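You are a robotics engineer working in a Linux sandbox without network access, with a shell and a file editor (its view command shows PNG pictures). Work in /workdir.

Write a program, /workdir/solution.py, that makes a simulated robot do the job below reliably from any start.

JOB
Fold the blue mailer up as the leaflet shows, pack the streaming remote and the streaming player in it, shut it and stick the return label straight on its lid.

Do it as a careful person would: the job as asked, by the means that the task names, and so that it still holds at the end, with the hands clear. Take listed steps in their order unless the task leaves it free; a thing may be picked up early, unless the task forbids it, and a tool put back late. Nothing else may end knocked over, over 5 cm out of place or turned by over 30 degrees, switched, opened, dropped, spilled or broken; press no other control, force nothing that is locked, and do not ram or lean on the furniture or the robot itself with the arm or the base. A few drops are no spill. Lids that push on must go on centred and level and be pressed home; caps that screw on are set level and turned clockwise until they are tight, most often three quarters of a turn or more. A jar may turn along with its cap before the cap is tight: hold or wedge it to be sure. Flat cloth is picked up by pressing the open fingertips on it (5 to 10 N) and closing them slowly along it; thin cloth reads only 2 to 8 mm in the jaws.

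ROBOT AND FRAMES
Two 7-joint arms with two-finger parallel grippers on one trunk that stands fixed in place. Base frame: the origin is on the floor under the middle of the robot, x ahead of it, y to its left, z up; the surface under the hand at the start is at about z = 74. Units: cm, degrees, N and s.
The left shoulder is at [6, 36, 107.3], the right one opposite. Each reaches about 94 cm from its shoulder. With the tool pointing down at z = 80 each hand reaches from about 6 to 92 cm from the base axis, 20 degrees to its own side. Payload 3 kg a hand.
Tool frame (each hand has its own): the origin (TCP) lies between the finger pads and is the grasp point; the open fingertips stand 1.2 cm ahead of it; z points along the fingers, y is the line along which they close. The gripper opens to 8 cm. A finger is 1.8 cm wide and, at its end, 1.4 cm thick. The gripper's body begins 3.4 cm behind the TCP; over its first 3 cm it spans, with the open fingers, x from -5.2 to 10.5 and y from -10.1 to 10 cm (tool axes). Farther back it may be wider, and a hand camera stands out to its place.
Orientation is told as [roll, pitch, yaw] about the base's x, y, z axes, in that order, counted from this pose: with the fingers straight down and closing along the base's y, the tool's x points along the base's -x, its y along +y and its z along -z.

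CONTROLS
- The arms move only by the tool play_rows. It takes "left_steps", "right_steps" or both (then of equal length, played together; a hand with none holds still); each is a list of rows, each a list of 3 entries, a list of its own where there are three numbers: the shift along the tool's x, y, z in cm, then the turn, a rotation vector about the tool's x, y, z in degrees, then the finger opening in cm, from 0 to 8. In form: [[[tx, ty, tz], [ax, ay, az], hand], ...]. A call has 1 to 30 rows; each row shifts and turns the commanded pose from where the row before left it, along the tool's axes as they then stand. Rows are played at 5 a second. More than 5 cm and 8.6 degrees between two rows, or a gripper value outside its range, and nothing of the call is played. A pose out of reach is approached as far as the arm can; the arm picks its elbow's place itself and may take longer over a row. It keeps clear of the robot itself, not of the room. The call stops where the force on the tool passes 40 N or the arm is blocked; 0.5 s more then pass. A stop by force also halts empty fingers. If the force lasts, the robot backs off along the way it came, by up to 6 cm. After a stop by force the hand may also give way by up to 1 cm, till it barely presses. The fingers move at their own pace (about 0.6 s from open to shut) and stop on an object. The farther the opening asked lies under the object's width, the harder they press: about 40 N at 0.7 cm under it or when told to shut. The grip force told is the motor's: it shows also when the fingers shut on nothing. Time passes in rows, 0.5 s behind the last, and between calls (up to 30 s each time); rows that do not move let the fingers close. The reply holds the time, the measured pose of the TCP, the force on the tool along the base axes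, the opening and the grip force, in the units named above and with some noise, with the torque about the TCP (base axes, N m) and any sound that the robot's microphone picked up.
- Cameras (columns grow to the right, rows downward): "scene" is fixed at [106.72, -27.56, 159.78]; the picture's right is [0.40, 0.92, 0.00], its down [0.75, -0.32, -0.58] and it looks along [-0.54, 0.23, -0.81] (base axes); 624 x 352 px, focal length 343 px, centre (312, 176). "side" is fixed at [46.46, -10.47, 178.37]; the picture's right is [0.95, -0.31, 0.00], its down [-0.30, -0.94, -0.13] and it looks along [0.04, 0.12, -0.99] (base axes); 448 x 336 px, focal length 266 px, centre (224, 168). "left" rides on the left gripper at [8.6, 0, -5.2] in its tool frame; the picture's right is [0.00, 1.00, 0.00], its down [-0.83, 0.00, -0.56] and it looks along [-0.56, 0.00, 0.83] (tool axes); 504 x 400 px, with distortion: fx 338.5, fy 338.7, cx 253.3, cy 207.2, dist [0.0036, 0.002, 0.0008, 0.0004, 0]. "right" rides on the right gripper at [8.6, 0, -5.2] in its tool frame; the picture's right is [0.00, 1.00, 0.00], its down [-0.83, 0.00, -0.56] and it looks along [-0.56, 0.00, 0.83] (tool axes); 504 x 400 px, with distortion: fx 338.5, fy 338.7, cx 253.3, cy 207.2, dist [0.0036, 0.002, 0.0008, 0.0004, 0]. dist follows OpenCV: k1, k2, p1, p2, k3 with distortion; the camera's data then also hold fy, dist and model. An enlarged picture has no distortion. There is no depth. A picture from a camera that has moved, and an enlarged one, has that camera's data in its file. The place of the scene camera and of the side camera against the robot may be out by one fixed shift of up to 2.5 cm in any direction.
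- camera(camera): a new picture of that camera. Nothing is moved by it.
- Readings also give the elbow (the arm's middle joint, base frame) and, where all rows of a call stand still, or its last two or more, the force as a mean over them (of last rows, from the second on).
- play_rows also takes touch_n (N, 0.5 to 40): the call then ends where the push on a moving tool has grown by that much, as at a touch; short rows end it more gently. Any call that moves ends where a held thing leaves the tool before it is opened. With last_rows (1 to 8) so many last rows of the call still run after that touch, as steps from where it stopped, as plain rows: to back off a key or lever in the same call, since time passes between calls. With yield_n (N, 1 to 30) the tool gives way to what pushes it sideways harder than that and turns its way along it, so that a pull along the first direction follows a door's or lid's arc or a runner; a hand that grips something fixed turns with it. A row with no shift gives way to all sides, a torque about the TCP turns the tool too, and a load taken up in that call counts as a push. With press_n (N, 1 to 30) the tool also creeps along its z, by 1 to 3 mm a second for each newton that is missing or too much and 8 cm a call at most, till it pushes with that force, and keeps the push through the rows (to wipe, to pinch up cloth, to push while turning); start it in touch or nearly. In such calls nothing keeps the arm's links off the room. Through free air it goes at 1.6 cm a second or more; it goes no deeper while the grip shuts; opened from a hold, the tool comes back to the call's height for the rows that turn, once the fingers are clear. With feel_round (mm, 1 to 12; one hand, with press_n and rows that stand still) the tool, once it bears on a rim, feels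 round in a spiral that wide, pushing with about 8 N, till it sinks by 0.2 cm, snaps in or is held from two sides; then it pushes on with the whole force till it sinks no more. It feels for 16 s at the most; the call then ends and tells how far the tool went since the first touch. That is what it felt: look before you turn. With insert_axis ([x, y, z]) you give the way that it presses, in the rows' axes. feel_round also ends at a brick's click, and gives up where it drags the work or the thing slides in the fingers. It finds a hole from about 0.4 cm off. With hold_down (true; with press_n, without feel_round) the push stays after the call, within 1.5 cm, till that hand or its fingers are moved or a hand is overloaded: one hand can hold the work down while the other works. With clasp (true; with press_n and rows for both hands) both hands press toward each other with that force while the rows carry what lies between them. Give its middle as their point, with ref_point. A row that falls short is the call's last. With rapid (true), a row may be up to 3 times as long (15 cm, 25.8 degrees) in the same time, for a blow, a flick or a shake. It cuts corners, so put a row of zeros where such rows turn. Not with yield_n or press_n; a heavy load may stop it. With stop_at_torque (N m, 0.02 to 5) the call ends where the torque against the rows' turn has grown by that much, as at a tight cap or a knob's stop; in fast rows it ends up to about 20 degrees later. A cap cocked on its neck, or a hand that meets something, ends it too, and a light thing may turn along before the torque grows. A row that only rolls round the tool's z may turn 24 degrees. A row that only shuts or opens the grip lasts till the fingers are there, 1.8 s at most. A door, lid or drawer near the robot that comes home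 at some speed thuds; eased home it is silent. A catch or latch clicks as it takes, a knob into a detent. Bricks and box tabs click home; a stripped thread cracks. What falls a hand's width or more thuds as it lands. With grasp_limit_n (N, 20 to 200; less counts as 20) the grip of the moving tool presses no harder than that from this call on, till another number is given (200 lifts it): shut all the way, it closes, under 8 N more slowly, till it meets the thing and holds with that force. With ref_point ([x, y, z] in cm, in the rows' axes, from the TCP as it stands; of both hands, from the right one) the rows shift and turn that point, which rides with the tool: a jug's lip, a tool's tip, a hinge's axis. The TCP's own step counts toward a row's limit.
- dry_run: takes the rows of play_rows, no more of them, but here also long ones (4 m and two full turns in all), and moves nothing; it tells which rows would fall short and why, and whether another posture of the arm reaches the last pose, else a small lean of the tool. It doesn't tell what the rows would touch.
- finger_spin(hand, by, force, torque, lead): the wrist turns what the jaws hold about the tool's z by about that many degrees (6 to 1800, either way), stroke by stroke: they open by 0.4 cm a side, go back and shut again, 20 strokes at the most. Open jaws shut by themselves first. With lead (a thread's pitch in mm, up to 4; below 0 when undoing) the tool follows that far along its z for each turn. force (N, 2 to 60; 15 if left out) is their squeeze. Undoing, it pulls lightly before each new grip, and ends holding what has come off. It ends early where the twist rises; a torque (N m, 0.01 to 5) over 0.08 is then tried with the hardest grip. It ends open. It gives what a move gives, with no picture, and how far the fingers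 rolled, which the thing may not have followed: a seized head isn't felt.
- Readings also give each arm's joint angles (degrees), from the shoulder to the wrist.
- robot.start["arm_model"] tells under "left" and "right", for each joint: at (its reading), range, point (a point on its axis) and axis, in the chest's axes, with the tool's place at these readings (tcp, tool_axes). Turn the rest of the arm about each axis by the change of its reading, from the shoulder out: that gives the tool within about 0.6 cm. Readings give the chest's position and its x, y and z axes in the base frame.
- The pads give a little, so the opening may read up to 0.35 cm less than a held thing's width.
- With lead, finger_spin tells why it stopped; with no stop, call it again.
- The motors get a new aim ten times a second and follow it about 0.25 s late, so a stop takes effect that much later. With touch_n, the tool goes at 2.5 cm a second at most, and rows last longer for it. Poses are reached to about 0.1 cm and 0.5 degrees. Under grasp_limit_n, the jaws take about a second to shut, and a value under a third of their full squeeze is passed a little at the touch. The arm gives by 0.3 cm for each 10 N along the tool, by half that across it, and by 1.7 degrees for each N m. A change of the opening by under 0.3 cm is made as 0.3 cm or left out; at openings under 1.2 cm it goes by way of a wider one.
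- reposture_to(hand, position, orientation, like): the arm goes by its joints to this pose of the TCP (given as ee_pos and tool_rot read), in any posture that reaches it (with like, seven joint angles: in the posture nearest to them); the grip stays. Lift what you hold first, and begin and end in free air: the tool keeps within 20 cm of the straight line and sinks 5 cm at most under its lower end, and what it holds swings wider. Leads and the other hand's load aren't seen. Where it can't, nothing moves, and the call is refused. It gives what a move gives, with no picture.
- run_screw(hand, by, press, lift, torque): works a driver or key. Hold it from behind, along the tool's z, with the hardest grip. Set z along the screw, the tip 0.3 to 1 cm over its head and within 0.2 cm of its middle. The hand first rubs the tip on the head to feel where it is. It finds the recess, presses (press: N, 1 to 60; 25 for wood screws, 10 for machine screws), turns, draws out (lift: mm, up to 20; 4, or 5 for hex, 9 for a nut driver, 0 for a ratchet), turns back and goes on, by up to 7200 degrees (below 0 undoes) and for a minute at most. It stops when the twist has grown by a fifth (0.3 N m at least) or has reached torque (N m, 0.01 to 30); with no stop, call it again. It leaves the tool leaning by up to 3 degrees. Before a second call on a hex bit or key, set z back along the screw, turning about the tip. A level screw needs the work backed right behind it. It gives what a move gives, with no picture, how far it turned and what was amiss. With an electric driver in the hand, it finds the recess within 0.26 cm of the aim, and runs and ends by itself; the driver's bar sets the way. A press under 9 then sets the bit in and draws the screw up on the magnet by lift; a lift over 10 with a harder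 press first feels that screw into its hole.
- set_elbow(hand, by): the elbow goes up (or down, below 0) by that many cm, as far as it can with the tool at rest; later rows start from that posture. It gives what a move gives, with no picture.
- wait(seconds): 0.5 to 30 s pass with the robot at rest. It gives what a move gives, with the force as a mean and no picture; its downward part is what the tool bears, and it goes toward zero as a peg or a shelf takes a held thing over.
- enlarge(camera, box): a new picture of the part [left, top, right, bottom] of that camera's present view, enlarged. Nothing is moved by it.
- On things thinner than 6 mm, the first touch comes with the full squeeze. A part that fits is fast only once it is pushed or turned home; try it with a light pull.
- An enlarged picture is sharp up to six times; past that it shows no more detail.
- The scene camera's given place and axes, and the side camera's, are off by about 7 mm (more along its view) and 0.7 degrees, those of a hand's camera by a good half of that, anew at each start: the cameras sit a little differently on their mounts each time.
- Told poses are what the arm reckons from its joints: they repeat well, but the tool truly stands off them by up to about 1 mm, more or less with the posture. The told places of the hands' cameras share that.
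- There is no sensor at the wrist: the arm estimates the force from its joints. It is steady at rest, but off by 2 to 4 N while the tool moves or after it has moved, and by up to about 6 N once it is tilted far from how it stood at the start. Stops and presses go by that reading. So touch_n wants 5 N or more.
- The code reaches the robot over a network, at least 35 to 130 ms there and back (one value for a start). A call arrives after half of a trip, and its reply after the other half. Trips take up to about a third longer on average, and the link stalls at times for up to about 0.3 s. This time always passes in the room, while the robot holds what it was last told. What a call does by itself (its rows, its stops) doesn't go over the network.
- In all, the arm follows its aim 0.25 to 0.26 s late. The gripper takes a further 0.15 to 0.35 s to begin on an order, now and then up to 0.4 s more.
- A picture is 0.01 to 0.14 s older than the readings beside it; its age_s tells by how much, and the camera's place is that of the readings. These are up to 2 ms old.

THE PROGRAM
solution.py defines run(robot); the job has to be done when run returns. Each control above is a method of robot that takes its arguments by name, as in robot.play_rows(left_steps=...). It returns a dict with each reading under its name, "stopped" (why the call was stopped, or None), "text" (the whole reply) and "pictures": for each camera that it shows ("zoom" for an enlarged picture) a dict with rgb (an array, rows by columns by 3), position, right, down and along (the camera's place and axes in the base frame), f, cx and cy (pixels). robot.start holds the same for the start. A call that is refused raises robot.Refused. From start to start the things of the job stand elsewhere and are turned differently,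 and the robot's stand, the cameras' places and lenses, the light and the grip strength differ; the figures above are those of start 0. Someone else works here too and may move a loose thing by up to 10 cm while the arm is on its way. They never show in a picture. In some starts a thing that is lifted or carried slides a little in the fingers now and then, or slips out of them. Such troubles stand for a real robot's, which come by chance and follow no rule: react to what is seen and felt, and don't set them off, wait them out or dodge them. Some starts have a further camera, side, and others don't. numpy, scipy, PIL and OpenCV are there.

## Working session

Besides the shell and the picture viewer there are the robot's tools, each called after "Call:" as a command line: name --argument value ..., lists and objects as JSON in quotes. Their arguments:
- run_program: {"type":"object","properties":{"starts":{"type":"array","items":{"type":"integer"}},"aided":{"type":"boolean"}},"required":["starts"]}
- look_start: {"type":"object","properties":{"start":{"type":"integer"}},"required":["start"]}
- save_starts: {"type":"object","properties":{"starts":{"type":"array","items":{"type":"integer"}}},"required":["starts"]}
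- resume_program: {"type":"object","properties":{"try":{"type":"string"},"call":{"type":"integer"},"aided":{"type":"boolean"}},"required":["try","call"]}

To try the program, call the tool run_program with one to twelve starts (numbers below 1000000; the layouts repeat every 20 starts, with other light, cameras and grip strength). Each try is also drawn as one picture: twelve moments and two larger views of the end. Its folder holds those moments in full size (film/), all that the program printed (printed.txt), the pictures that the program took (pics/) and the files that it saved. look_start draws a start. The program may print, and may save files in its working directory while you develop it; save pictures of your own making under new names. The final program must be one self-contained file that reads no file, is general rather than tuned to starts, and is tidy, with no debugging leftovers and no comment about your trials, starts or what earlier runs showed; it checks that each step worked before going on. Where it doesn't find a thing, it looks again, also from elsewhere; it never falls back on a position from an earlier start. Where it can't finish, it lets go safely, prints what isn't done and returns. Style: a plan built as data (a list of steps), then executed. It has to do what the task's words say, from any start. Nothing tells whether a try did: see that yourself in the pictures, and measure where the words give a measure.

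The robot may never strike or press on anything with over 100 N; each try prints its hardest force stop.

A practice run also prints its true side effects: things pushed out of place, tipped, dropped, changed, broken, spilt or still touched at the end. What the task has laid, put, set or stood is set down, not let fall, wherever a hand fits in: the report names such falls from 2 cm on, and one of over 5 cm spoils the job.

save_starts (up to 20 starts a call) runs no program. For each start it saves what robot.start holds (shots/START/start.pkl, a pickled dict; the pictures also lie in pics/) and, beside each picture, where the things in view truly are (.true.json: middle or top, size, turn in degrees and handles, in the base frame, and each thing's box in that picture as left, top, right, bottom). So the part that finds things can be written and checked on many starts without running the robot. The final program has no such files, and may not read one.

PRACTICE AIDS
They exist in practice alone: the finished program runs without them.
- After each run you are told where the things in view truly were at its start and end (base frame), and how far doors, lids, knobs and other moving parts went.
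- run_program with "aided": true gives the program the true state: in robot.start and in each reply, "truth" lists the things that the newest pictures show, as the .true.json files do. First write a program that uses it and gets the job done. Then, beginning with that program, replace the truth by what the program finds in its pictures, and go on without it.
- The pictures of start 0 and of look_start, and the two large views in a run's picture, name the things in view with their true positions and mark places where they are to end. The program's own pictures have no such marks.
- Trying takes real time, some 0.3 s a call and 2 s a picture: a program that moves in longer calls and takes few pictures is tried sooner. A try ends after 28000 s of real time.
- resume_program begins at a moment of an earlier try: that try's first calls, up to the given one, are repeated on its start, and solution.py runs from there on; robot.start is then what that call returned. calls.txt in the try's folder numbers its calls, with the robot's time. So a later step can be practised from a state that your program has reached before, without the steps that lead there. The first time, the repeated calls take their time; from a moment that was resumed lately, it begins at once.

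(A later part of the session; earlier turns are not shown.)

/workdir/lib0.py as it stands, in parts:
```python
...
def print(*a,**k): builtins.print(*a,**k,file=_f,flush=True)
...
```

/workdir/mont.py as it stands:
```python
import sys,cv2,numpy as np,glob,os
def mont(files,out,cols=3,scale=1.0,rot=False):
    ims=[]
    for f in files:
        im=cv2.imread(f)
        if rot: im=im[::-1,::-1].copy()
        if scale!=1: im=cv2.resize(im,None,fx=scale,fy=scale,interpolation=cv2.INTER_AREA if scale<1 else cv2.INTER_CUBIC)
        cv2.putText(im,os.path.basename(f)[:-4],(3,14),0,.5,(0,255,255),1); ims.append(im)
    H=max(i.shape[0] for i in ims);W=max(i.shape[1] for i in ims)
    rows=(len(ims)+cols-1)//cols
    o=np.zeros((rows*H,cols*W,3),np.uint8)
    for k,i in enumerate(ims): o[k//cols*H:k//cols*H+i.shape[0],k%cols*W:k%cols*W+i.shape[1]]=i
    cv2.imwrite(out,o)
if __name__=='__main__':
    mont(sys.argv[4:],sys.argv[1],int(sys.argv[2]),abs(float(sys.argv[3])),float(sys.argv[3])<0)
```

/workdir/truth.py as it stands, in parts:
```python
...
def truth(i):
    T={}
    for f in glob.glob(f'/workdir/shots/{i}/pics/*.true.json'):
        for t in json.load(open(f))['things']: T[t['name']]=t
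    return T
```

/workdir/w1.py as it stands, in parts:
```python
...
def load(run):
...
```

```bash
cd /workdir && cat src/z_dev.py src/y_run.py lg lg2 w1.py; ls src_old_aided
```

```text
# ---------------------------------------------------------------- development only
import builtins
np.set_printoptions(precision=2,suppress=True,linewidth=170)
_f=open('log.txt','w')
def log(*a,**k): builtins.print(*a,**k,file=_f,flush=True)
SH={'left inner wall':'LI','left wall top':'LT','left outer wall':'LO','right inner wall':'RI','right wall top':'RT','right outer wall':'RO','front wall':'F','back wall':'B','lid':'lid','tuck flap':'tuck','left front ear':'LFE','right front ear':'RFE','left back ear':'LBE','right back ear':'RBE','left lid wing':'LW','right lid wing':'RW'}
PIV={'back wall':(5.39,0),'front wall':(-5.41,0),'left outer wall':(0,9.33),'right outer wall':(0,-9.33)}
class Count:
    "counts calls so that the log can name resume points"
    def __init__(s,r): s.r=r; s.n=0; s.start=r.start; s.Refused=r.Refused
    def __getattr__(s,k):
        f=getattr(s.r,k)
        def g(**kw):
            s.n+=1; out=f(**kw)
            if k=='reposture_to': log(f'    swing@{s.n}',kw['hand'][0],np.round(out[kw['hand']+'_joint angles']).astype(int),out['stopped'] or '')
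            if k=='play_rows':
                if out['stopped']: log(f'  STOP@{s.n}',out['stopped'][:110])
                for h in HANDS:
                    q=out[h+'_joint angles']
                    if h+'_steps' in kw and (abs(q[4])>135 or abs(q[6])>175 or s.__dict__.get('joints')): log(f'    q@{s.n}',h[0],np.round(q).astype(int),np.round(out[h+'_elbow']).astype(int))
                for l in out['text'].split('\n'):
                    if 'out of reach' in l: log('  >>',l[:200])
                if s.__dict__.get('loud'): log(len(kw.get('right_steps') or kw['left_steps']),out['text'])
                for l in out['text'].split('\n'):
                    if not l.startswith(('t:','left','right','chest','stop')): log('  >>',l[:160])
            return out
        return g
class Dev:
    T={}; A={}; k=0
    def truth(s,tag='',cams=('scene','side'),quiet=False):
        s.k+=1; A={}
        for c in cams:
            try: r=s.robot.camera(camera=c) if c!='zoom' else s.zoom()
            except s.robot.Refused: continue
            tr=r['truth']
            if isinstance(tr,dict): tr=tr['things']
            for t in tr: t['_k']=s.k; s.T[t['name']]=t; A[t['name']]=t
        m=s.T['blue mailer']
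        ang={SH[n[12:]]:t['now'] for n,t in A.items() if 'now' in t and n.startswith('blue')}; s.A.update(ang); s.fresh=ang
        a=[];b=[]
        if m['_k']==s.k: a.append((0,0));b.append(m['centre'][:2])
        for n,p in PIV.items():
            t=A.get('blue mailer '+n)
            if t: a.append(p);b.append(t['pivot'][:2])
        if len(a)>1:
            a=np.array(a,float);b=np.array(b); a0=a-a.mean(0);b0=b-b.mean(0)
            th=np.degrees(np.arctan2((a0[:,0]*b0[:,1]-a0[:,1]*b0[:,0]).sum(),(a0*b0).sum())) if len(a)>2 or m['_k']!=s.k else m['yaw']+90
            s.tbox=Frame(vec(*(b.mean(0)-rot(Z,th)[:2,:2]@a.mean(0)),74),th)
        else: s.tbox=Frame(vec(*m['centre'][:2],74),m['yaw']+90)
        if not quiet: log(f'  <{tag} #{s.robot.n}>',' '.join(f"{n}={v:.0f}" for n,v in sorted(ang.items()) if abs(v)>1.6),'| box',s.tbox.o[:2],round(s.tbox.yaw,1),'z',m['centre'][2],'tilt',m['tilt'])
    def st(s,tag=''):
        a=s.arms
        log(f"[{tag} #{s.robot.n}]",*[f"{h[0]}:{s.box.local(a.measured(h)[0])} F{(a.force(h)@s.box.M).round(1)} g{a.width(h):.2f}" for h in HANDS if a.measured(h)[0][2]<97])
    def see(s,tag='',**k):
        s.truth(tag,**k); s.box=s.tbox
    def pic(s,cam,box=None):
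        if box: s.robot.enlarge(camera=cam,box=box)
        else: s.robot.camera(camera=cam)
    def zoom(s,cam='scene',r=16,c=(0,0,3)):
        p=s.robot.camera(camera=cam)['pictures'][cam]; d=s.box.point(c)-p['position']; z=d@p['along']
        x,y=p['cx']+p['f']*(d@p['right'])/z,p['cy']+p['f']*(d@p['down'])/z; w=p['f']*r/z; H,W=p['rgb'].shape[:2]
        return s.robot.enlarge(camera=cam,box=[int(max(0,x-w)),int(max(0,y-.8*w)),int(min(W,x+w)),int(min(H,y+.8*w))])
    def need(s,n,lo,hi=999):
        assert lo<=s.A[n]<=hi,(n,s.A[n])
    fake=False; F0=88
    def see(s,tag='',**k):
        s.truth(tag,**k); s.box=s.tbox; s.angle={'front':s.fresh.get('F',s.F0),'back':s.A.get('B',66),'lid':s.A.get('lid',8),'tuck':s.A.get('tuck',59)}
    def layout(s):
        E={(52.8,6.0):39.3,(44.9,.5):30.7,(47,-14.4):33,(55.6,.8):40.3,(58.1,-12.6):42,(57.1,1.3):41,(59.4,-23.2):46,(53.7,-3.8):40,(57.3,-11.6):38,(47.2,-4.2):33.7,(43.6,-6.7):27,(44.7,-10.8):29.3,(55.3,-5.3):36,(54.5,.2):36,(56.1,-2.4):40.7,(55.8,-1.7):37,(46.4,-9.3):29,(43.7,-13.6):26,(54.7,-3.6):41.7,(58.6,-4.1):42.7}
        s.edge=E[min(E,key=lambda k:np.hypot(*(s.box.o[:2]-k)))]
        s.lane=(s.T['return label']['centre'][1]+7+min(s.T[n]['centre'][1] for n in('streaming remote','streaming player') if n in s.T)-5)/2
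    def lab(s,cam='scene'):
        r=s.robot.camera(camera=cam)
        for t in r['truth']:
            if t['name']=='return label': log('    label',s.box.local(t['centre']),'yaw',round(t['yaw']+90-s.box.yaw,1),'tilt',t['tilt'],np.array(t['foot_top_z'])-74)
            if t['name']=='blue mailer lid': log('    lid',t['centre'],t['now'])


import pickle
def run(robot):
    robot=Count(robot)
    J=type('J',(Job,Dev),{})(robot); arms=J.arms; out=[]
    def snap(tag,c):
        r=robot.camera(camera=c); out.append((tag,c,r)); pickle.dump(out,open('views.pkl','wb'))
    T={t['name']:t for t in robot.start['truth']}; m=T['blue mailer']; B=Frame((*m['centre'][:2],74),m['yaw']+90); mid=B.point((6,0,0))
    for h in HANDS: J.park(h)
    snap('park','scene')
    if 'side' in robot.start['pictures']: snap('park','side')
    for h in HANDS:
        s=SIDE[h]; snap('park',h)
        for tag,tgt,R,d in (('side',mid+(-3,0,0),ori(-90*s),46),('near',mid,ori(0,15,0),48),('top',mid,ori(-45*s,20,-45*s),48)):
            arms.travel(h,at(tgt,R,8.0,LENS+d*LENS_AXIS),104); snap(tag,h); log(h,tag,arms.pose[h][0],arms.reply[h+'_joint angles'])
        tgt=vec(B.o[0]+2,B.o[1]+33*s,74)
        arms.travel(h,at(tgt,ori(0,15,0),8.0,LENS+46*LENS_AXIS),104); snap('things',h)
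        J.park(h)
#!/bin/bash
n=$(ls -d /workdir/runs/* | tail -1 | xargs basename | cut -d_ -f1)
for d in /workdir/runs/${n}_*; do echo $d; cat $(find $d -name log.txt) | cut -c1-${1:-200}; done
#!/bin/bash
/workdir/lg ${1:-200} | sed -E 's/(LBE|RBE|RFE|LFE|LO|RO)=(89|90) //g; s/LI=97 //; s/LT=82 //; s/RT=86 //; s/RI=94 //; s/(LW|RW)=9[123] //g'
import pickle,sys,time,numpy as np,cv2
G={}; exec(''.join(open('/workdir/src/'+f).read() for f in ('a_core.py','b_eyes.py','c_things.py')),G); globals().update(G)
np.set_printoptions(precision=2,suppress=True,linewidth=170)
def load(run):
    mount={c:np.zeros(6) for c in ('left','right','scene','side')}; V=[];T={}
    for tag,c,r in pickle.load(open(f'runs/{run}/views.pkl','rb')):
        if 'left_elbow' not in r:
            for h in HANDS: r.update({h+'_ee_pos':[46,44*SIDE[h],107.2],h+'_tool_rot':[0,0,0],h+'_gripper_width':8,h+'_elbow':[0,35*SIDE[h],139]})
            if c in HANDS:
                p=r['pictures'][c]; a,d,y=(np.array(p[k]) for k in('along','down','right')); R=np.array([-.56*a-.83*d,y,.83*a-.56*d]).T
                r[c+'_ee_pos']=p['position']-R@vec(8.6,0,-5.2); r[c+'_tool_rot']=Rotation.from_matrix(R@DOWN).as_euler('xyz',degrees=True)
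        v=View(c,r['pictures'].get(c) or r['pictures']['zoom'],r,mount); v.tag=tag; V.append(v); T.update({t['name']:t for t in r['truth']})
    return V,T,mount
def draw(v,faces,col=(255,255,0),k=1):
    im=cv2.resize(np.clip(v.rgb*(205,175,130)*(.55+.45*v.free[...,None]),0,255).astype('u1'),None,fx=k,fy=k,interpolation=cv2.INTER_CUBIC)
    for f in faces: cv2.polylines(im,[np.rint(((v.project(f)+.5)*k-.5)*16).astype('i4')],True,col,1,cv2.LINE_AA,4)
    return im
def sheet(ims,cols,f='v/a.png'):
    H=max(i.shape[0] for i in ims);W=max(i.shape[1] for i in ims); S=np.zeros((H*-(-len(ims)//cols),W*cols,3),'u1')
    for k,i in enumerate(ims): S[k//cols*H:k//cols*H+i.shape[0],k%cols*W:k%cols*W+i.shape[1]]=i
    cv2.imwrite(f,S[...,::-1])
def calib(V):
    s=find_blank([v for v in V if v.name in HANDS]); fit=Fit(mailer_faces,V,*BLUE)
    s,n=fit.refine(s,dict(x=5,y=5,yaw=10),sorted({v.name for v in V}),(3,3,2,1.5,1,.6,.4,.3,.3)); return s,n
if __name__=='__main__':
    acc=[]
    for run in sys.argv[1:]:
        V,T,mount=load(run); t=time.time(); s,n=calib(V)
        print(run,vec(s['x'],s['y'],s['yaw']),T['blue mailer']['centre'],T['blue mailer']['yaw']+90,n,round(time.time()-t,1)); print(*[f'{c}{m}' for c,m in mount.items()])
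        B=Frame((s['x'],s['y'],74),s['yaw'])
        u,w=np.meshgrid(np.arange(29,-13,-1/22),np.arange(24,-24,-1/22),indexing='ij'); P=B.point(np.stack([u,w,u*0+.3],-1))
        for v in V:
            if v.name in HANDS and v.tag in('side','near','top'): px=v.project(P); acc.append((v.sample(v.rgb,px),v.sample(v.free,px)[...,None]))
    im=(sum(a*b for a,b in acc)/np.maximum(1,sum(b*1. for a,b in acc))).astype('u1')
    for c in CARD.values(): cv2.polylines(im,[np.rint(np.c_[24-c[:,1],29-c[:,0]]*22*16).astype('i4')],True,(255,0,0),1,cv2.LINE_AA,4)
    cv2.imwrite('v/b.png',im[...,::-1])
    sheet([draw(v,mailer_faces(s,v.place)) for v in V],4)
a_core.py
b_eyes.py
c_things.py
d_steps.py
old_d1.txt
y_dbg.py
y_run.py
z_dev.py
```

```bash
cd /workdir && cat truth.py | head -40; cat fake.py; cat f1.py; cat s3.py; cat kin.py; ls runs | tail -5; ls runs/076_start0 runs/076_start0/* | head -40
```

```text
import json,pickle,glob
def truth(i):
    T={}
    for f in glob.glob(f'/workdir/shots/{i}/pics/*.true.json'):
        for t in json.load(open(f))['things']: T[t['name']]=t
    return T
"plays rows through the offline arm model; reports reach, joint margins, arm gap, table clearance"
import numpy as np, kin
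from scipy.spatial.transform import Rotation as Rot
D=np.diag([-1.,1,-1])
class Fake:
    Refused=RuntimeError
    def __init__(s,verbose=True):
        s.q={};s.p={};s.R={};s.g={}; s.tag=''; s.stats={}; s.verbose=verbose
        for h,y in (('left',44),('right',-44)):
            s.q[h],_=kin.reach(h,np.array([46,y,104.]),D,0); s.p[h]=np.array([46,y,105.2]); s.R[h]=D; s.g[h]=8.
        s.start=s.reply()
    def reply(s):
        r={'stopped':None,'text':'','t':0}
        for h in s.q:
            r[h+'_ee_pos']=s.p[h].copy(); r[h+'_tool_rot']=Rot.from_matrix(s.R[h]@D).as_euler('xyz',degrees=True); r[h+'_gripper_width']=s.g[h]; r[h+'_contact_force']=np.zeros(3); r[h+'_joint angles']=np.degrees(s.q[h])
        return r
    def play_rows(s,**kw):
        H=[h for h in s.q if h+'_steps' in kw]
        for k in range(len(kw[H[0]+'_steps'])):
            st=s.stats.setdefault(s.tag,dict(gap=(99,''),err=0,margin=(99,''),own=99,low=(99,'')))
            for h in H:
                t,a,g=kw[h+'_steps'][k]; assert np.linalg.norm(t)<=5 and np.linalg.norm(a)<=8.6 and 0<=g<=8,(t,a,g)
                s.p[h]=s.p[h]+s.R[h]@t; s.R[h]=s.R[h]@Rot.from_rotvec(a,degrees=True).as_matrix(); s.g[h]=g
                s.q[h],e=kin.ik(h,s.p[h]+1.2*s.R[h][:,2],s.R[h],s.q[h],4)
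                F=kin.fk(h,s.q[h])[-1]; e=np.linalg.norm(F[:3,3]-s.p[h]-1.2*s.R[h][:,2])+np.degrees(Rot.from_matrix(F[:3,:3].T@s.R[h]).magnitude())/5
                m=kin.margin(s.q[h],h); st['err']=max(st['err'],e); st['margin']=min(st['margin'],(m[0],h[0]+str(m[1]))); st['own']=min(st['own'],kin.own(h,s.q[h]))
                z=kin.caps(h,s.q[h])[3:,:,2].min(1)-kin.RAD[3:]-74; st['low']=min(st['low'],(z.min(),kin.NAMES[3+z.argmin()]))
            st['gap']=min(st['gap'],kin.gap(s.q['left'],s.q['right']))
        return s.reply()
    def reposture_to(s,hand,position,orientation,like):
        h=hand; s.p[h]=np.array(position); s.R[h]=Rot.from_euler('xyz',orientation,degrees=True).as_matrix()@D
        x,y,z,w=Rot.from_matrix(s.R[h]@D).as_quat(); m=-105*(1 if h=='left' else -1); yaw=(np.degrees(2*np.arctan2(z,w))-m+180)%360-180+m
        s.q[h],_=kin.reach(h,s.p[h]+1.2*s.R[h][:,2],s.R[h],yaw); return s.reply()
    def wait(s,**k): return s.reply()
    def report(s,only_bad=False):
        for t,a in s.stats.items():
            bad=a['gap'][0]<4.5 or a['err']>.3 or a['margin'][0]<4 or a['own']<3
            if bad or not only_bad: print(f"{'!!' if bad else '  '}{t:16s} gap{a['gap'][0]:5.1f} {a['gap'][1]:12s} err{a['err']:4.1f} margin{a['margin'][0]:4.0f} {a['margin'][1]} own{a['own']:4.0f} low{a['low'][0]:5.1f} {a['low'][1]}")
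        s.stats={}
def load(files=('a_core.py','d_steps.py')):
    G={}; exec(''.join(open('/workdir/src/'+f).read() for f in files),G)
    G["Job"].zoom=G["Job"].st=G['Job'].truth=lambda *a,**k:None
    return G
from fake import *
from truth import truth
import sys
from multiprocessing import Pool
globals().update(load())
Job.fake=True; Job.need=lambda *a:None
EDGE={0:39.3,1:30.7,2:33,3:40.3,4:42,5:41,6:46,7:40,8:38,9:33.7,10:27,11:29.3,12:36,13:36,14:40.7,15:37,16:29,17:26,18:41.7,19:42.7}
exec(open(sys.argv[1]).read())
def one(i):
    import io,contextlib
    T=truth(i); m=T['blue mailer']; f=Fake(); J=Job(f); J.box=Frame((*m['centre'][:2],74),m['yaw']+90); J.angle={'front':52}; J.edge=EDGE[i]; J.T=T
    J.lane=(T['return label']['centre'][1]+7+min(T[n]['centre'][1] for n in('streaming remote','streaming player'))-5)/2
    for n,*a in steps(J):
        f.tag=(n+str(a[0] if a else ""))[:15]; getattr(J,n)(*a)
    o=io.StringIO()
    with contextlib.redirect_stdout(o): print(i,end=' '); f.report(len(sys.argv)<3)
    return o.getvalue()
if __name__=='__main__': print(*Pool(2).map(one,[int(a) for a in sys.argv[2:]] or range(20)),sep='')
import os
def steps(J):
    J.box=Frame((float(os.environ.get('X',55)),J.lane+3,74),0); J.angle={'front':90,'back':89,'lid':-2}; J.clear=100
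    return [('hold_rim',1,CORNER),('fold_wing',-1),('crease_tuck',-1)]
"offline Panda model: reach and arm-to-arm clearance"
import numpy as np
from scipy.spatial.transform import Rotation as Rot
DH=[(0,33.3,0),(0,0,-90),(0,31.6,90),(8.25,0,90),(-8.25,38.4,-90),(0,0,90),(8.8,0,90)]
LO=np.radians([-164,-99,-164,-174,-164,1,-164]); HI=np.radians([164,99,164,-6,164,213,164])
LIM={'right':(LO,HI),'left':(LO+np.radians([0]*6+[90]),HI+np.radians([0]*6+[90]))}
BASE={'left':np.array([6,36,74.]),'right':np.array([6,-36,74.])}
HOME=np.radians([0,-10,0,-140,0,130,45])
def fk(h,q):
    T=np.eye(4); T[:3,3]=BASE[h]; out=[]
    for (a,d,al),t in zip(DH,q):
        ca,sa=np.cos(np.radians(al)),np.sin(np.radians(al)); c,s=np.cos(t),np.sin(t)
        T=T@np.array([[c,-s,0,a],[s*ca,c*ca,-sa,-d*sa],[s*sa,c*sa,ca,d*ca],[0,0,0,1]]); out.append(T)
    E=np.eye(4); E[:3,:3]=Rot.from_euler('z',135,degrees=True).as_matrix(); E[2,3]=21.9
    return out+[T@E]          # last frame: fingertip
def ik(h,p,R,q,it=60):
    q=q.copy(); LO,HI=LIM[h]
    for _ in range(it):
        F=fk(h,q); e=np.r_[p-F[-1][:3,3],20*Rot.from_matrix(R@F[-1][:3,:3].T).as_rotvec()]
        J=np.array([np.r_[np.cross(T[:3,2],F[-1][:3,3]-T[:3,3]),20*T[:3,2]] for T in F[:7]]).T
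        Ji=J.T@np.linalg.inv(J@J.T+1.0*np.eye(6)); n=np.linalg.norm(e)
        mid=(HOME-q)*np.array([.3,.3,1,.3,.6,.3,.05])
        lim=np.maximum(0,LO+.25-q)-np.maximum(0,q-HI+.25)
        dq=Ji@(e*min(1,6/max(n,1e-9)))+(np.eye(7)-Ji@J)@(.15*mid+.8*lim)
        q=np.clip(q+dq,LO,HI)
        if n<.02 and np.abs(dq).max()<2e-3: break
    return q,n
CAPS=[(0,(0,0,-33.3),(0,0,-5),7),(1,(0,0,-6),(0,0,6),6.5),(2,(0,0,-22),(0,0,-7),6.5),(2,(0,0,-7),(8.25,4,0),6),(3,(0,0,-6),(0,0,6),6.5),(3,(0,0,4),(-8.25,8,0),6),(4,(0,0,-31),(0,0,-21),6),
 (4,(0,6,-20),(0,9,-6),3.5),(4,(0,6,0),(0,8,0),5),(5,(0,0,-1),(0,0,1),5),(5,(8.8,-1,0),(8.8,4,0),4.6),(6,(0,0,5),(0,0,7),4.5),(6,(0,0,8),(4.5,4.5,8),2.5),
 (7,(0,-7.5,-9),(0,7.5,-9),3),(7,(0,-8,-6.7),(0,8,-6.7),2.2),(7,(9.3,0,-8.2),(3,0,-11),1.8),(7,(-3.6,0,-7),(-3.6,0,-9),2)]
NAMES='base sh up up2 elb elb2 fore fore2 bulge w5 w6 w7 knob hand1 hand2 cam box'.split()
def caps(h,q):
    F=fk(h,q); t=np.linspace(0,1,6)[:,None]
    return np.array([(np.array(a)*(1-t)+np.array(b)*t)@F[i][:3,:3].T+F[i][:3,3] for i,a,b,r in CAPS])
RAD=np.array([c[3] for c in CAPS])
def gap(ql,qr):
    A,B=caps('left',ql),caps('right',qr)
    D=np.linalg.norm(A[:,None,:,None]-B[None,:,None,:],axis=-1).min((2,3))-RAD[:,None]-RAD[None]
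    i,j=np.unravel_index(D.argmin(),D.shape); return D[i,j],NAMES[i]+'/'+NAMES[j]
def own(h,q):
    A=caps(h,q); D=np.linalg.norm(A[:2,None,:,None]-A[None,8:,None,:],axis=-1).min((2,3))-RAD[:2,None]-RAD[None,8:]
    return D.min()
def margin(q,h):
    LO,HI=LIM[h]
    m=np.degrees(np.minimum(q-LO,HI-q)); return m.min(),m.argmin()+1
def reach(h,p,R,yaw):
    "from home, by way of an upright hand with this yaw"
    LO,HI=LIM[h]; q=HOME.copy(); q[6]=np.clip(np.radians(45-yaw)+np.arctan2(p[1]-BASE[h][1],p[0]-6),LO[6],HI[6]); q[0]=np.arctan2(p[1]-BASE[h][1],p[0]-6)
    return ik(h,p,R,q,200)
if __name__=='__main__':
    print(fk('left',np.radians([1.93,-14.77,-2.42,-145.77,-.82,131,45]))[-1].round(2))
    print(fk('right',np.radians([21.1,-6.2,5.4,-130.4,.7,124.2,71]))[-1].round(2))
075_start12
076_start0
076_start10
076_start17
076_start6
runs/076_start0/calls.txt
runs/076_start0/film.png
runs/076_start0/log.txt
runs/076_start0/printed.txt
runs/076_start0/solution.py
runs/076_start0/views.pkl

runs/076_start0:
calls.txt
film
film.png
log.txt
pics
printed.txt
solution.py
views.pkl

runs/076_start0/film:
00_0s.png
01_5s.png
02_5s.png
03_5s.png
04_12s.png
05_18s.png
06_18s.png
07_24s.png
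08_30s.png
09_35s.png
10_35s.png
11_35s.png

runs/076_start0/pics:
000_left.json
000_left.png
000_right.json
000_right.png
000_scene.json
000_scene.png
000_side.json
000_side.png
```

```bash
cd /workdir && ls shots/0 shots/0/* && python3 -c "
import json,glob
for f in glob.glob('shots/0/**/*.true.json',recursive=True):
    d=json.load(open(f)); d=d['things'] if isinstance(d,dict) else d
    print(f,[t['name'] for t in d if not t['name'].startswith('blue mailer ')])
d=json.load(open(sorted(glob.glob('shots/0/**/*side.true.json',recursive=True))[0])); d=d['things'] if isinstance(d,dict) else d
for t in d:
    if not t['name'].startswith('blue mailer '): print(t)
"
```

```text
shots/0/start.pkl

shots/0:
pics
start.pkl

shots/0/pics:
000_left.json
000_left.png
000_left.true.json
000_right.json
000_right.png
000_right.true.json
000_scene.json
000_scene.png
000_scene.true.json
000_side.json
000_side.png
000_side.true.json
shots/0/pics/000_side.true.json ['blue mailer', 'streaming remote', 'streaming player', 'return label']
shots/0/pics/000_scene.true.json ['blue mailer', 'streaming remote', 'streaming player', 'return label']
shots/0/pics/000_right.true.json ['blue mailer', 'streaming remote', 'streaming player', 'return label']
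shots/0/pics/000_left.true.json ['blue mailer', 'streaming remote', 'streaming player', 'return label']
{'name': 'blue mailer', 'centre': [52.8, 6.0, 74.1], 'size': [18.6, 10.8, 0.3], 'yaw': -70.0, 'tilt': 0, 'foot_top_z': [74.0, 74.3], 'box': [201, 129, 252, 177]}
{'name': 'streaming remote', 'centre': [54.1, 37.2, 74.8], 'size': [3.6, 13.2, 1.6], 'yaw': 170.0, 'tilt': 0, 'foot_top_z': [74.0, 75.6], 'box': [200, 66, 213, 98]}
{'name': 'streaming player', 'centre': [64.4, 33.2, 74.8], 'size': [5.2, 8.8, 1.7], 'yaw': 165.0, 'tilt': 0, 'foot_top_z': [74.0, 75.7], 'box': [227, 73, 241, 95]}
{'name': 'return label', 'centre': [64.3, -33.9, 81.5], 'size': [6.0, 8.5, 0.0], 'yaw': -85.0, 'tilt': 0, 'foot_top_z': [81.4, 81.6], 'box': [278, 236, 307, 261]}
```

```bash
cd /workdir && python3 mont.py v/a.png 5 0.9 $(for i in $(seq 0 19); do echo shots/$i/pics/000_side.png; done) && python3 -c "
from truth import truth
EDGE={0:39.3,1:30.7,2:33,3:40.3,4:42,5:41,6:46,7:40,8:38,9:33.7,10:27,11:29.3,12:36,13:36,14:40.7,15:37,16:29,17:26,18:41.7,19:42.7}
for i in range(20):
    T=truth(i); f=lambda n:'(%5.1f %5.1f %4.0f)'%(*T[n]['centre'][:2],(T[n]['yaw']+180)%180-90) if n in T else '-'
    print('%2d'%i,EDGE[i],'blank',f('blue mailer'),'rem',f('streaming remote'),'pl',f('streaming player'),'label',f('return label'))
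"
```

```text
 0 39.3 blank ( 52.8   6.0   20) rem ( 54.1  37.2   80) pl ( 64.4  33.2   75) label ( 64.3 -33.9    5)
 1 30.7 blank ( 44.9   0.5  -16) rem ( 42.2  32.7  -48) pl ( 54.8  36.5   70) label ( 51.5 -31.8   26)
 2 33 blank ( 47.0 -14.4  -24) rem ( 47.8  19.7   75) pl ( 64.2  20.4   31) label ( 50.6 -45.5   -4)
 3 40.3 blank ( 55.6   0.8    6) rem ( 54.1  37.5   11) pl ( 68.0  29.6   59) label ( 56.8 -30.2   23)
 4 42 blank ( 58.1 -12.6  -16) rem ( 57.1  28.4  -79) pl ( 66.8  21.1  -83) label ( 61.4 -36.8  -26)
 5 41 blank ( 57.1   1.3  -17) rem ( 55.5  28.3  -26) pl ( 68.0  27.9   64) label ( 60.6 -35.7   35)
 6 46 blank ( 59.4 -23.2  -12) rem ( 57.5  18.6  -12) pl ( 75.7  21.1   -3) label ( 65.6 -50.1   15)
 7 40 blank ( 53.7  -3.8  -13) rem ( 53.0  31.3   14) pl ( 68.0  20.6  -43) label ( 64.5 -38.7   16)
 8 38 blank ( 57.3 -11.6   39) rem ( 54.0  29.2   -6) pl ( 64.3  16.0   85) label ( 63.4 -43.9   -3)
 9 33.7 blank ( 47.2  -4.2   16) rem ( 53.3  32.3   14) pl ( 66.3  29.8   86) label ( 52.6 -38.7  -22)
10 27 blank ( 43.6  -6.7  -33) rem ( 37.6  30.4   14) pl ( 52.0  26.8    5) label ( 46.1 -36.0  -15)
11 29.3 blank ( 44.7 -10.8  -16) rem ( 44.3  20.9   26) pl ( 60.2  17.0   -7) label ( 51.8 -43.6   31)
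12 36 blank ( 55.3  -5.3    3) rem ( 47.3  25.4   22) pl ( 65.1  24.0  -19) label ( 59.4 -44.0   12)
13 36 blank ( 54.5   0.2   10) rem ( 47.2  38.6   79) pl ( 62.5  30.9   67) label ( 51.1 -34.2  -15)
14 40.7 blank ( 56.1  -2.4   39) rem ( 53.5  34.5  -85) pl ( 69.4  33.7  -77) label ( 61.5 -31.0   16)
15 37 blank ( 55.8  -1.7   41) rem ( 53.1  38.0   -4) pl ( 66.1  33.1   69) label ( 57.3 -29.0  -15)
16 29 blank ( 46.4  -9.3    8) rem ( 42.2  25.8  -79) pl ( 54.9  20.8   13) label ( 44.9 -43.5    2)
17 26 blank ( 43.7 -13.6   54) rem ( 38.3  25.6   11) pl ( 52.9  30.4  -81) label ( 42.5 -34.2  -17)
18 41.7 blank ( 54.7  -3.6   -8) rem ( 57.0  30.5  -32) pl ( 71.0  26.7   52) label ( 62.1 -34.3  -10)
19 42.7 blank ( 58.6  -4.1   -9) rem ( 58.0  28.8  -61) pl ( 75.9  22.7   87) label ( 65.1 -36.7  -25)
```

View /workdir/v/a.png

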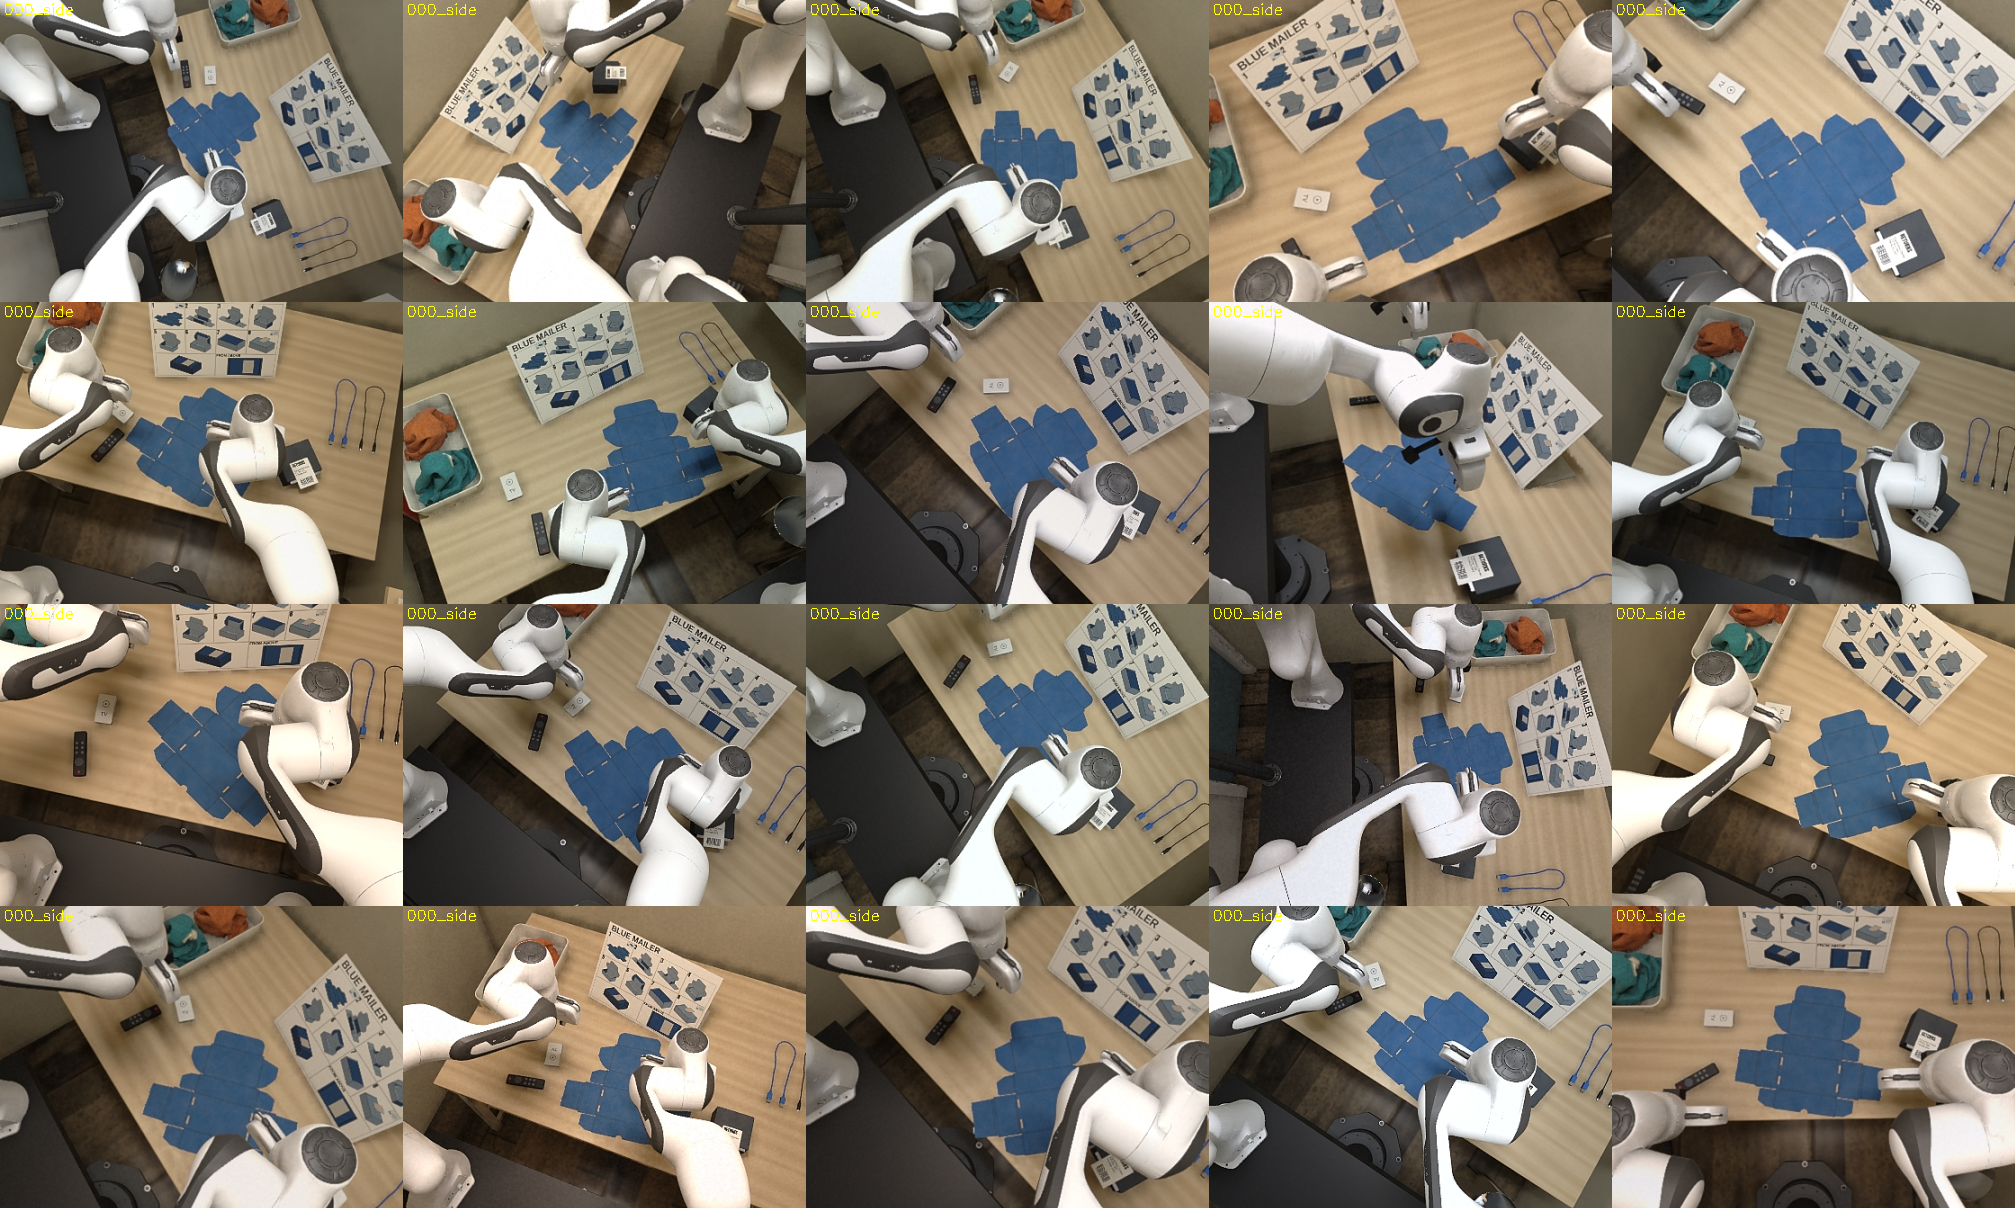

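```bash
cd /workdir && for r in 043 053 056 057 060 061 062 064 065 070 071; do echo "== $r"; grep -h '^  <' runs/${r}_*/log.txt | sed -E 's/\| box//' | cut -c1-150 | awk 'NR%3==1 || 0' | head -14; grep -h '^  <' runs/${r}_*/log.txt | tail -1 | cut -c1-170; done 2>/dev/null | head -130
```

```text
== 043
  <start #2> B=78 F=53 lid=9  [42.81 -9.46] -1.7 z 74.2 tilt 0
  < #25> F=80 RBE=8  [54.6  -6.54] -0.6 z 74.2 tilt 0
  < #34> B=74 F=80 RBE=74 lid=8  [54.62 -6.44] -0.4 z 74.1 tilt 0
  <back ear #43> B=66 F=80 RBE=65 lid=8  [54.62 -6.46] -0.4 z 74.2 tilt 0
  <front ear #58> B=67 F=80 RBE=65 RFE=81 lid=8  [54.61 -6.51] 0.0 z 74.2 tilt 0
  < #80> F=78 LBE=6 RBE=65 RFE=81  [55.68 -6.74] -1.5 z 74.1 tilt 0
  < #89> B=73 F=78 LBE=71 RBE=65 RFE=81  [55.62 -6.8 ] -1.4 z 74.1 tilt 0
  <back ear #98> B=66 F=78 LBE=66 RBE=65 RFE=81 lid=7  [55.62 -6.8 ] -1.7 z 74.1 tilt 0
  <front ear #109> B=66 F=79 LBE=66 LFE=79 RBE=65 RFE=81  [55.7 -6.8] -1.9 z 74.1 tilt 0
  < #123> F=72 LBE=66 LFE=79 LI=7 LO=39 LT=8 RBE=65 RFE=81  [55.88 -6.93] -2.2 z 74.1 tilt 0
  <left up #134> B=66 F=72 LFE=79 LO=47 RBE=65 RFE=81 lid=7  [55.88 -6.92] -2.1 z 74.1 tilt 0
  <left up #134> B=66 F=72 LFE=79 LO=47 RBE=65 RFE=81 lid=7 | box [55.88 -6.92] -2.1 z 74.1 tilt 0
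== 053
  <start #2> B=73 F=60 lid=8  [54.42 -6.66] -0.4 z 74.2 tilt 0
  <110 #16> B=73 F=107  [54.7 -6.8] 0.0 z 74.2 tilt 0
  <150 #25> B=73 F=143 LFE=-11 RFE=-11  [54.9  -6.84] 0.6 z 74.1 tilt 0
  <180 #34> B=73 F=163 LFE=-78 RFE=-78  [55.02 -6.84] 0.8 z 74.1 tilt 0
  <later #43> B=73 F=94 LFE=-40 RFE=-40 | box [55.   -6.84] 0.6 z 74.2 tilt 0
== 056
  <start #2> B=73 F=94 LFE=-40 RFE=-40  [55.   -6.84] 0.6 z 74.2 tilt 0
  <slid #21> B=72 F=86 LFE=-40 RFE=-40 lid=8  [54.92 -9.86] 0.4 z 74.2 tilt 0
  <rolled #40> F=80 LBE=85 LFE=76 RFE=-40 RO=2  [ 55. -10.] 0.0 z 75.3 tilt 5
  <free #62> RFE=-39  [55.9 -0.8] 0.0 z 74.1 tilt 0
  < #83> B=66 F=93 LBE=83 LFE=88 LO=37 RFE=-94 RI=11 RO=-113 RT=29  [57.84  1.52] 20.5 z 79.2 tilt 33
  <level #94> B=68 F=81 LBE=83 LFE=76 LO=42 RI=8 RO=-94 RT=20 | box [55.6 -4.4] -4.7 z 80.1 tilt 37
== 057
  <start #2> F=80 LBE=85 LFE=77 LO=46 RFE=-39  [54.93 -9.84] 0.4 z 74.2 tilt 0
  < #21> B=62 F=80 LBE=85 LFE=76 LI=6 LO=42 LT=9 RBE=166 lid=7  [56.1  -2.86] 0.6 z 74.2 tilt 0
  <level #39> F=80 LBE=84 LFE=76 LI=6 LO=42 LT=9 RBE=86 RFE=75 RI=5 RO=14 RT=6  [56.08 -2.87] 0.3 z 74.3 tilt 0
  <tuck #62> B=63 LBE=84 LFE=85 LI=6 LO=41 LT=9 RBE=86 lid=7  [56.01 -2.86] 0.7 z 74.3 tilt 1
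  < #74> B=90 F=89 RBE=90 RFE=90 RI=11 RO=90 RT=84 RW=-5 lid=18 tuck=9  [55.51 -2.82] 1.1 z 74.2 tilt 0
  < #86> B=91 F=89 LI=6 RFE=89 RI=62 RO=89 RT=98 lid=17 tuck=8  [55.51 -3.09] 1.1 z 74.2 tilt 0
  <rolled #93> B=92 F=89 LBE=88 LFE=84 LI=6 LO=41 LT=9 lid=17 tuck=6 | box [56.1  -2.93] 0.6 z 74.2 tilt 1
== 060
  <start #2> B=90 F=89 LI=6 RFE=90 RI=32 RO=90 RT=99 lid=18 tuck=8  [55.6  -2.82] 0.8 z 74.2 tilt 0
  <free #27> LI=6 LT=9 RFE=90 RO=90 RT=85  [55.7  -2.74] 0.0 z 74.1 tilt 0
  < #39> B=88 F=88 LBE=90 LFE=90 LI=20 LO=90 RFE=90 RI=94 RO=90 RT=86  [55.8  -2.72] -0.0 z 74.1 tilt 0
  < #45> B=88 F=88 LI=33 LO=90 RFE=90 RI=94 RO=90 RT=86 | box [55.8  -2.72] -0.0 z 74.1 tilt 0
== 061
  <start #2> B=88 F=88 LI=33 LO=90 RFE=90 RI=94 RO=90 RT=86  [55.8  -2.72] -0.0 z 74.1 tilt 0
  < #34> F=91 LI=97 LO=90 LT=82 LW=39 RFE=90 RI=94 RO=90 RT=86 lid=4  [55.78 -2.67] 0.3 z 74.4 tilt 3
  < #43> B=88 F=89 LI=97 LO=90 LT=82 LW=172 RFE=90 RI=94 RO=90 RT=86 lid=-8  [55.8 -2.7] 0.0 z 74.1 tilt 0
  <wing #49> B=89 F=89 LI=97 LT=82 RFE=90 RI=94 RO=90 RT=86 lid=-2 | box [55.81 -2.69] -0.0 z 74.2 tilt 0
== 062
  <start #2> B=89 F=89 LFE=90 LI=97 LT=82 LW=93 RI=94 RO=90 RT=86 lid=-2  [55.81 -2.69] -0.0 z 74.2 tilt 0
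  < #18> B=91 F=91 LFE=90 LI=97 LO=90 LT=82 LW=93 RO=90 RT=86 RW=45 lid=7  [55.6 -2.7] -0.7 z 74.4 tilt 2
  < #27> F=91 LFE=90 LI=97 LO=90 LT=82 LW=93 RI=94 RO=90 RT=86 RW=172 lid=-6  [55.63 -2.7 ] -0.9 z 74.1 tilt 0
  < #40> B=86 F=91 LFE=90 LI=97 LO=90 LT=82 LW=93 RO=90 RT=86 RW=92 lid=-10 tuck=25  [55.7  -2.72] -0.6 z 74.1 tilt 0
  < #49> B=90 F=91 LFE=90 LI=97 LO=90 LT=82 LW=93 RT=86 RW=92 lid=-100 tuck=116  [55.71 -2.73] -0.6 z 74.1 tilt 0
  <free #69> RO=90 RT=86 RW=92  [55.45 -2.74] 0.0 z 74.1 tilt 0
  <free #69> RO=90 RT=86 RW=92 | box [55.45 -2.74] 0.0 z 74.1 tilt 0
== 064
  <start #2> B=89 F=91 LI=97 LO=90 LT=82 LW=93 RI=94 RO=90 RT=86 RW=92 lid=-54 tuck=59  [55.48 -2.72] -0.2 z 74.1 tilt 0
  < #24> B=89 F=90 LO=90 LT=82 LW=93 RI=94 RO=90 RT=86 RW=92 lid=-72 tuck=59  [55.82 -2.9 ] -2.1 z 74.1 tilt 0
  < #40> B=91 F=89 LBE=90 LT=82 LW=93 RI=94 RO=90 RT=86 RW=92 lid=-38 tuck=81  [55.7  -2.79] -1.2 z 74.1 tilt 0
  < #40> B=91 F=89 LBE=90 LT=82 LW=93 RI=94 RO=90 RT=86 RW=92 lid=-38 tuck=81 | box [55.7  -2.79] -1.2 z 74.1 tilt 0
== 065
  <start #2> B=89 F=89 LI=97 LT=82 RBE=90 RFE=90 RI=94 RO=90 RT=86 RW=92 lid=-54  [55.7  -2.79] -1.2 z 74.1 tilt 0
  < #16> B=91 F=89 LW=93 RBE=90 RFE=90 RI=94 RO=90 RT=86 RW=92 lid=-36 tuck=61  [55.7  -2.79] -1.2 z 74.1 tilt 0
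  < #19> F=89 LT=82 LW=93 RBE=90 RFE=90 RI=94 RO=90 RT=86 RW=92 lid=-11 tuck=107 | box [55.7  -2.79] -1.2 z 74.1 tilt 0
== 070
  <start #2> B=89 F=89 LI=97 LO=90 LT=82 RI=94 RO=90 RT=86 RW=92 lid=-54 tuck=59  [55.7 -2.8] -1.2 z 74.1 tilt 0
  < #17> B=91 F=90 LI=97 LO=90 LT=82 LW=93 RO=90 RT=86 RW=92 lid=36 tuck=60  [55.7 -2.8] -1.2 z 74.1 tilt 0
  < #29> B=91 F=90 LO=90 LT=82 LW=93 RO=90 RT=86 RW=92 lid=52 tuck=81  [55.28 -2.8 ] -1.0 z 74.1 tilt 0
  < #38> B=91 F=90 LO=90 LT=82 LW=93 RO=90 RT=86 RW=92 lid=59 tuck=83  [56.78 -2.86] -0.8 z 74.1 tilt 0
  < #47> B=91 LO=90 LT=82 LW=93 RO=90 RT=86 RW=92 lid=72 tuck=74  [58.18 -2.88] -1.0 z 74.1 tilt 0
  <left #58> B=91 F=91 LBE=90 LI=97 LO=90 LT=82 LW=93 RI=94 RO=90 RT=86 RW=92 lid=52 tuck=47  [57.42 -2.92] -1.0 z 74.1 tilt 0
  <end #63> RT=86 RW=92 | box [57.4 -2.9] -1.0 z 74.1 tilt 0
== 071
  <start #2> B=91 F=89 LI=97 LO=90 LT=82 LW=93 RO=90 RT=86 RW=92 lid=7 tuck=59  [55.7 -2.8] -1.2 z 74.1 tilt 0
  < #13> B=91 F=90 LO=90 LT=82 LW=93 RO=90 RT=86 RW=92 lid=37 tuck=90  [55.68 -2.8 ] -1.0 z 74.1 tilt 0
  < #25> B=91 F=90 LO=90 LT=82 LW=93 RO=90 RT=86 RW=92 lid=57 tuck=109  [56.28 -2.8 ] -1.0 z 74.1 tilt 0
  < #36> B=91 F=89 LBE=90 LI=97 LO=90 LT=82 LW=93 RI=94 RO=90 RT=86 RW=92 lid=72 tuck=102  [56.32 -2.8 ] -1.0 z 74.1 tilt 0
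  <left #46> B=91 F=89 LBE=90 LI=97 LO=90 LT=82 LW=93 RI=94 RO=90 RT=86 RW=92 lid=90 tuck=89  [56.6  -2.74] -1.3 z 74.1 tilt 0
  <end #51> RT=86 | box [56.6 -2.7] -1.0 z 74.1 tilt 0
```

```bash
cd /workdir && python3 -c "
import cv2,numpy as np
for i in range(20):
    o=[]
    for c in ('left','right'):
        im=cv2.GaussianBlur(cv2.imread(f'shots/{i}/pics/000_{c}.png')[...,::-1].astype('f4'),(0,0),.8); r,g,b=np.moveaxis(im,-1,0)
        w=np.clip(r-b,0,None)*(r>g)*(g>b); m=np.median(im[w>=.7*np.percentile(w,95)],axis=0)
        w2=w*(b>.4*r); m2=np.median(im[w2>=.7*np.percentile(w2,95)],axis=0)
        o.append('%s %s b/r %.2f %s'%(c[0],m.round(),m[2]/m[0],'' if abs(m-m2).max()<3 else m2.round()))
    print(i,*o)
"; head -5 runs/076_start0/calls.txt
```

```text
0 l [186. 150. 116.] b/r 0.62  r [207. 181. 148.] b/r 0.71 
1 l [216. 187. 143.] b/r 0.66  r [207. 185. 146.] b/r 0.71 
2 l [201. 170. 126.] b/r 0.63  r [196. 170. 125.] b/r 0.64 
3 l [162. 148. 117.] b/r 0.72  r [189. 157. 120.] b/r 0.64 
4 l [168. 152. 124.] b/r 0.74  r [181. 163. 131.] b/r 0.72 
5 l [218. 184. 135.] b/r 0.62  r [199. 176. 136.] b/r 0.68 
6 l [169. 145. 111.] b/r 0.65  r [154. 137. 106.] b/r 0.69 
7 l [202. 188. 157.] b/r 0.78  r [182. 162. 135.] b/r 0.74 
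8 l [164. 149. 121.] b/r 0.73  r [200. 179. 143.] b/r 0.72 
9 l [183. 161. 128.] b/r 0.70  r [181. 159. 126.] b/r 0.70 
10 l [161. 139. 103.] b/r 0.64  r [156. 134. 100.] b/r 0.64 
11 l [158. 132. 101.] b/r 0.64  r [188. 162. 128.] b/r 0.68 
12 l [170. 141. 105.] b/r 0.62 [173. 143. 107.] r [160. 135. 101.] b/r 0.63 
13 l [193. 170. 133.] b/r 0.69  r [182. 164. 131.] b/r 0.72 
14 l [213. 185. 140.] b/r 0.66  r [209. 181. 135.] b/r 0.65 
15 l [188. 164. 127.] b/r 0.67  r [194. 168. 128.] b/r 0.66 
16 l [167. 147. 113.] b/r 0.68  r [212. 182. 138.] b/r 0.65 
17 l [167. 142. 108.] b/r 0.65  r [170. 144. 110.] b/r 0.65 
18 l [180. 160. 131.] b/r 0.73  r [205. 178. 144.] b/r 0.70 
19 l [216. 184. 141.] b/r 0.65  r [191. 160. 121.] b/r 0.64 
1 1.2 s reposture_to
2 2.3 s play_rows
3 4.0 s reposture_to
4 5.1 s play_rows
5 5.1 s camera
```

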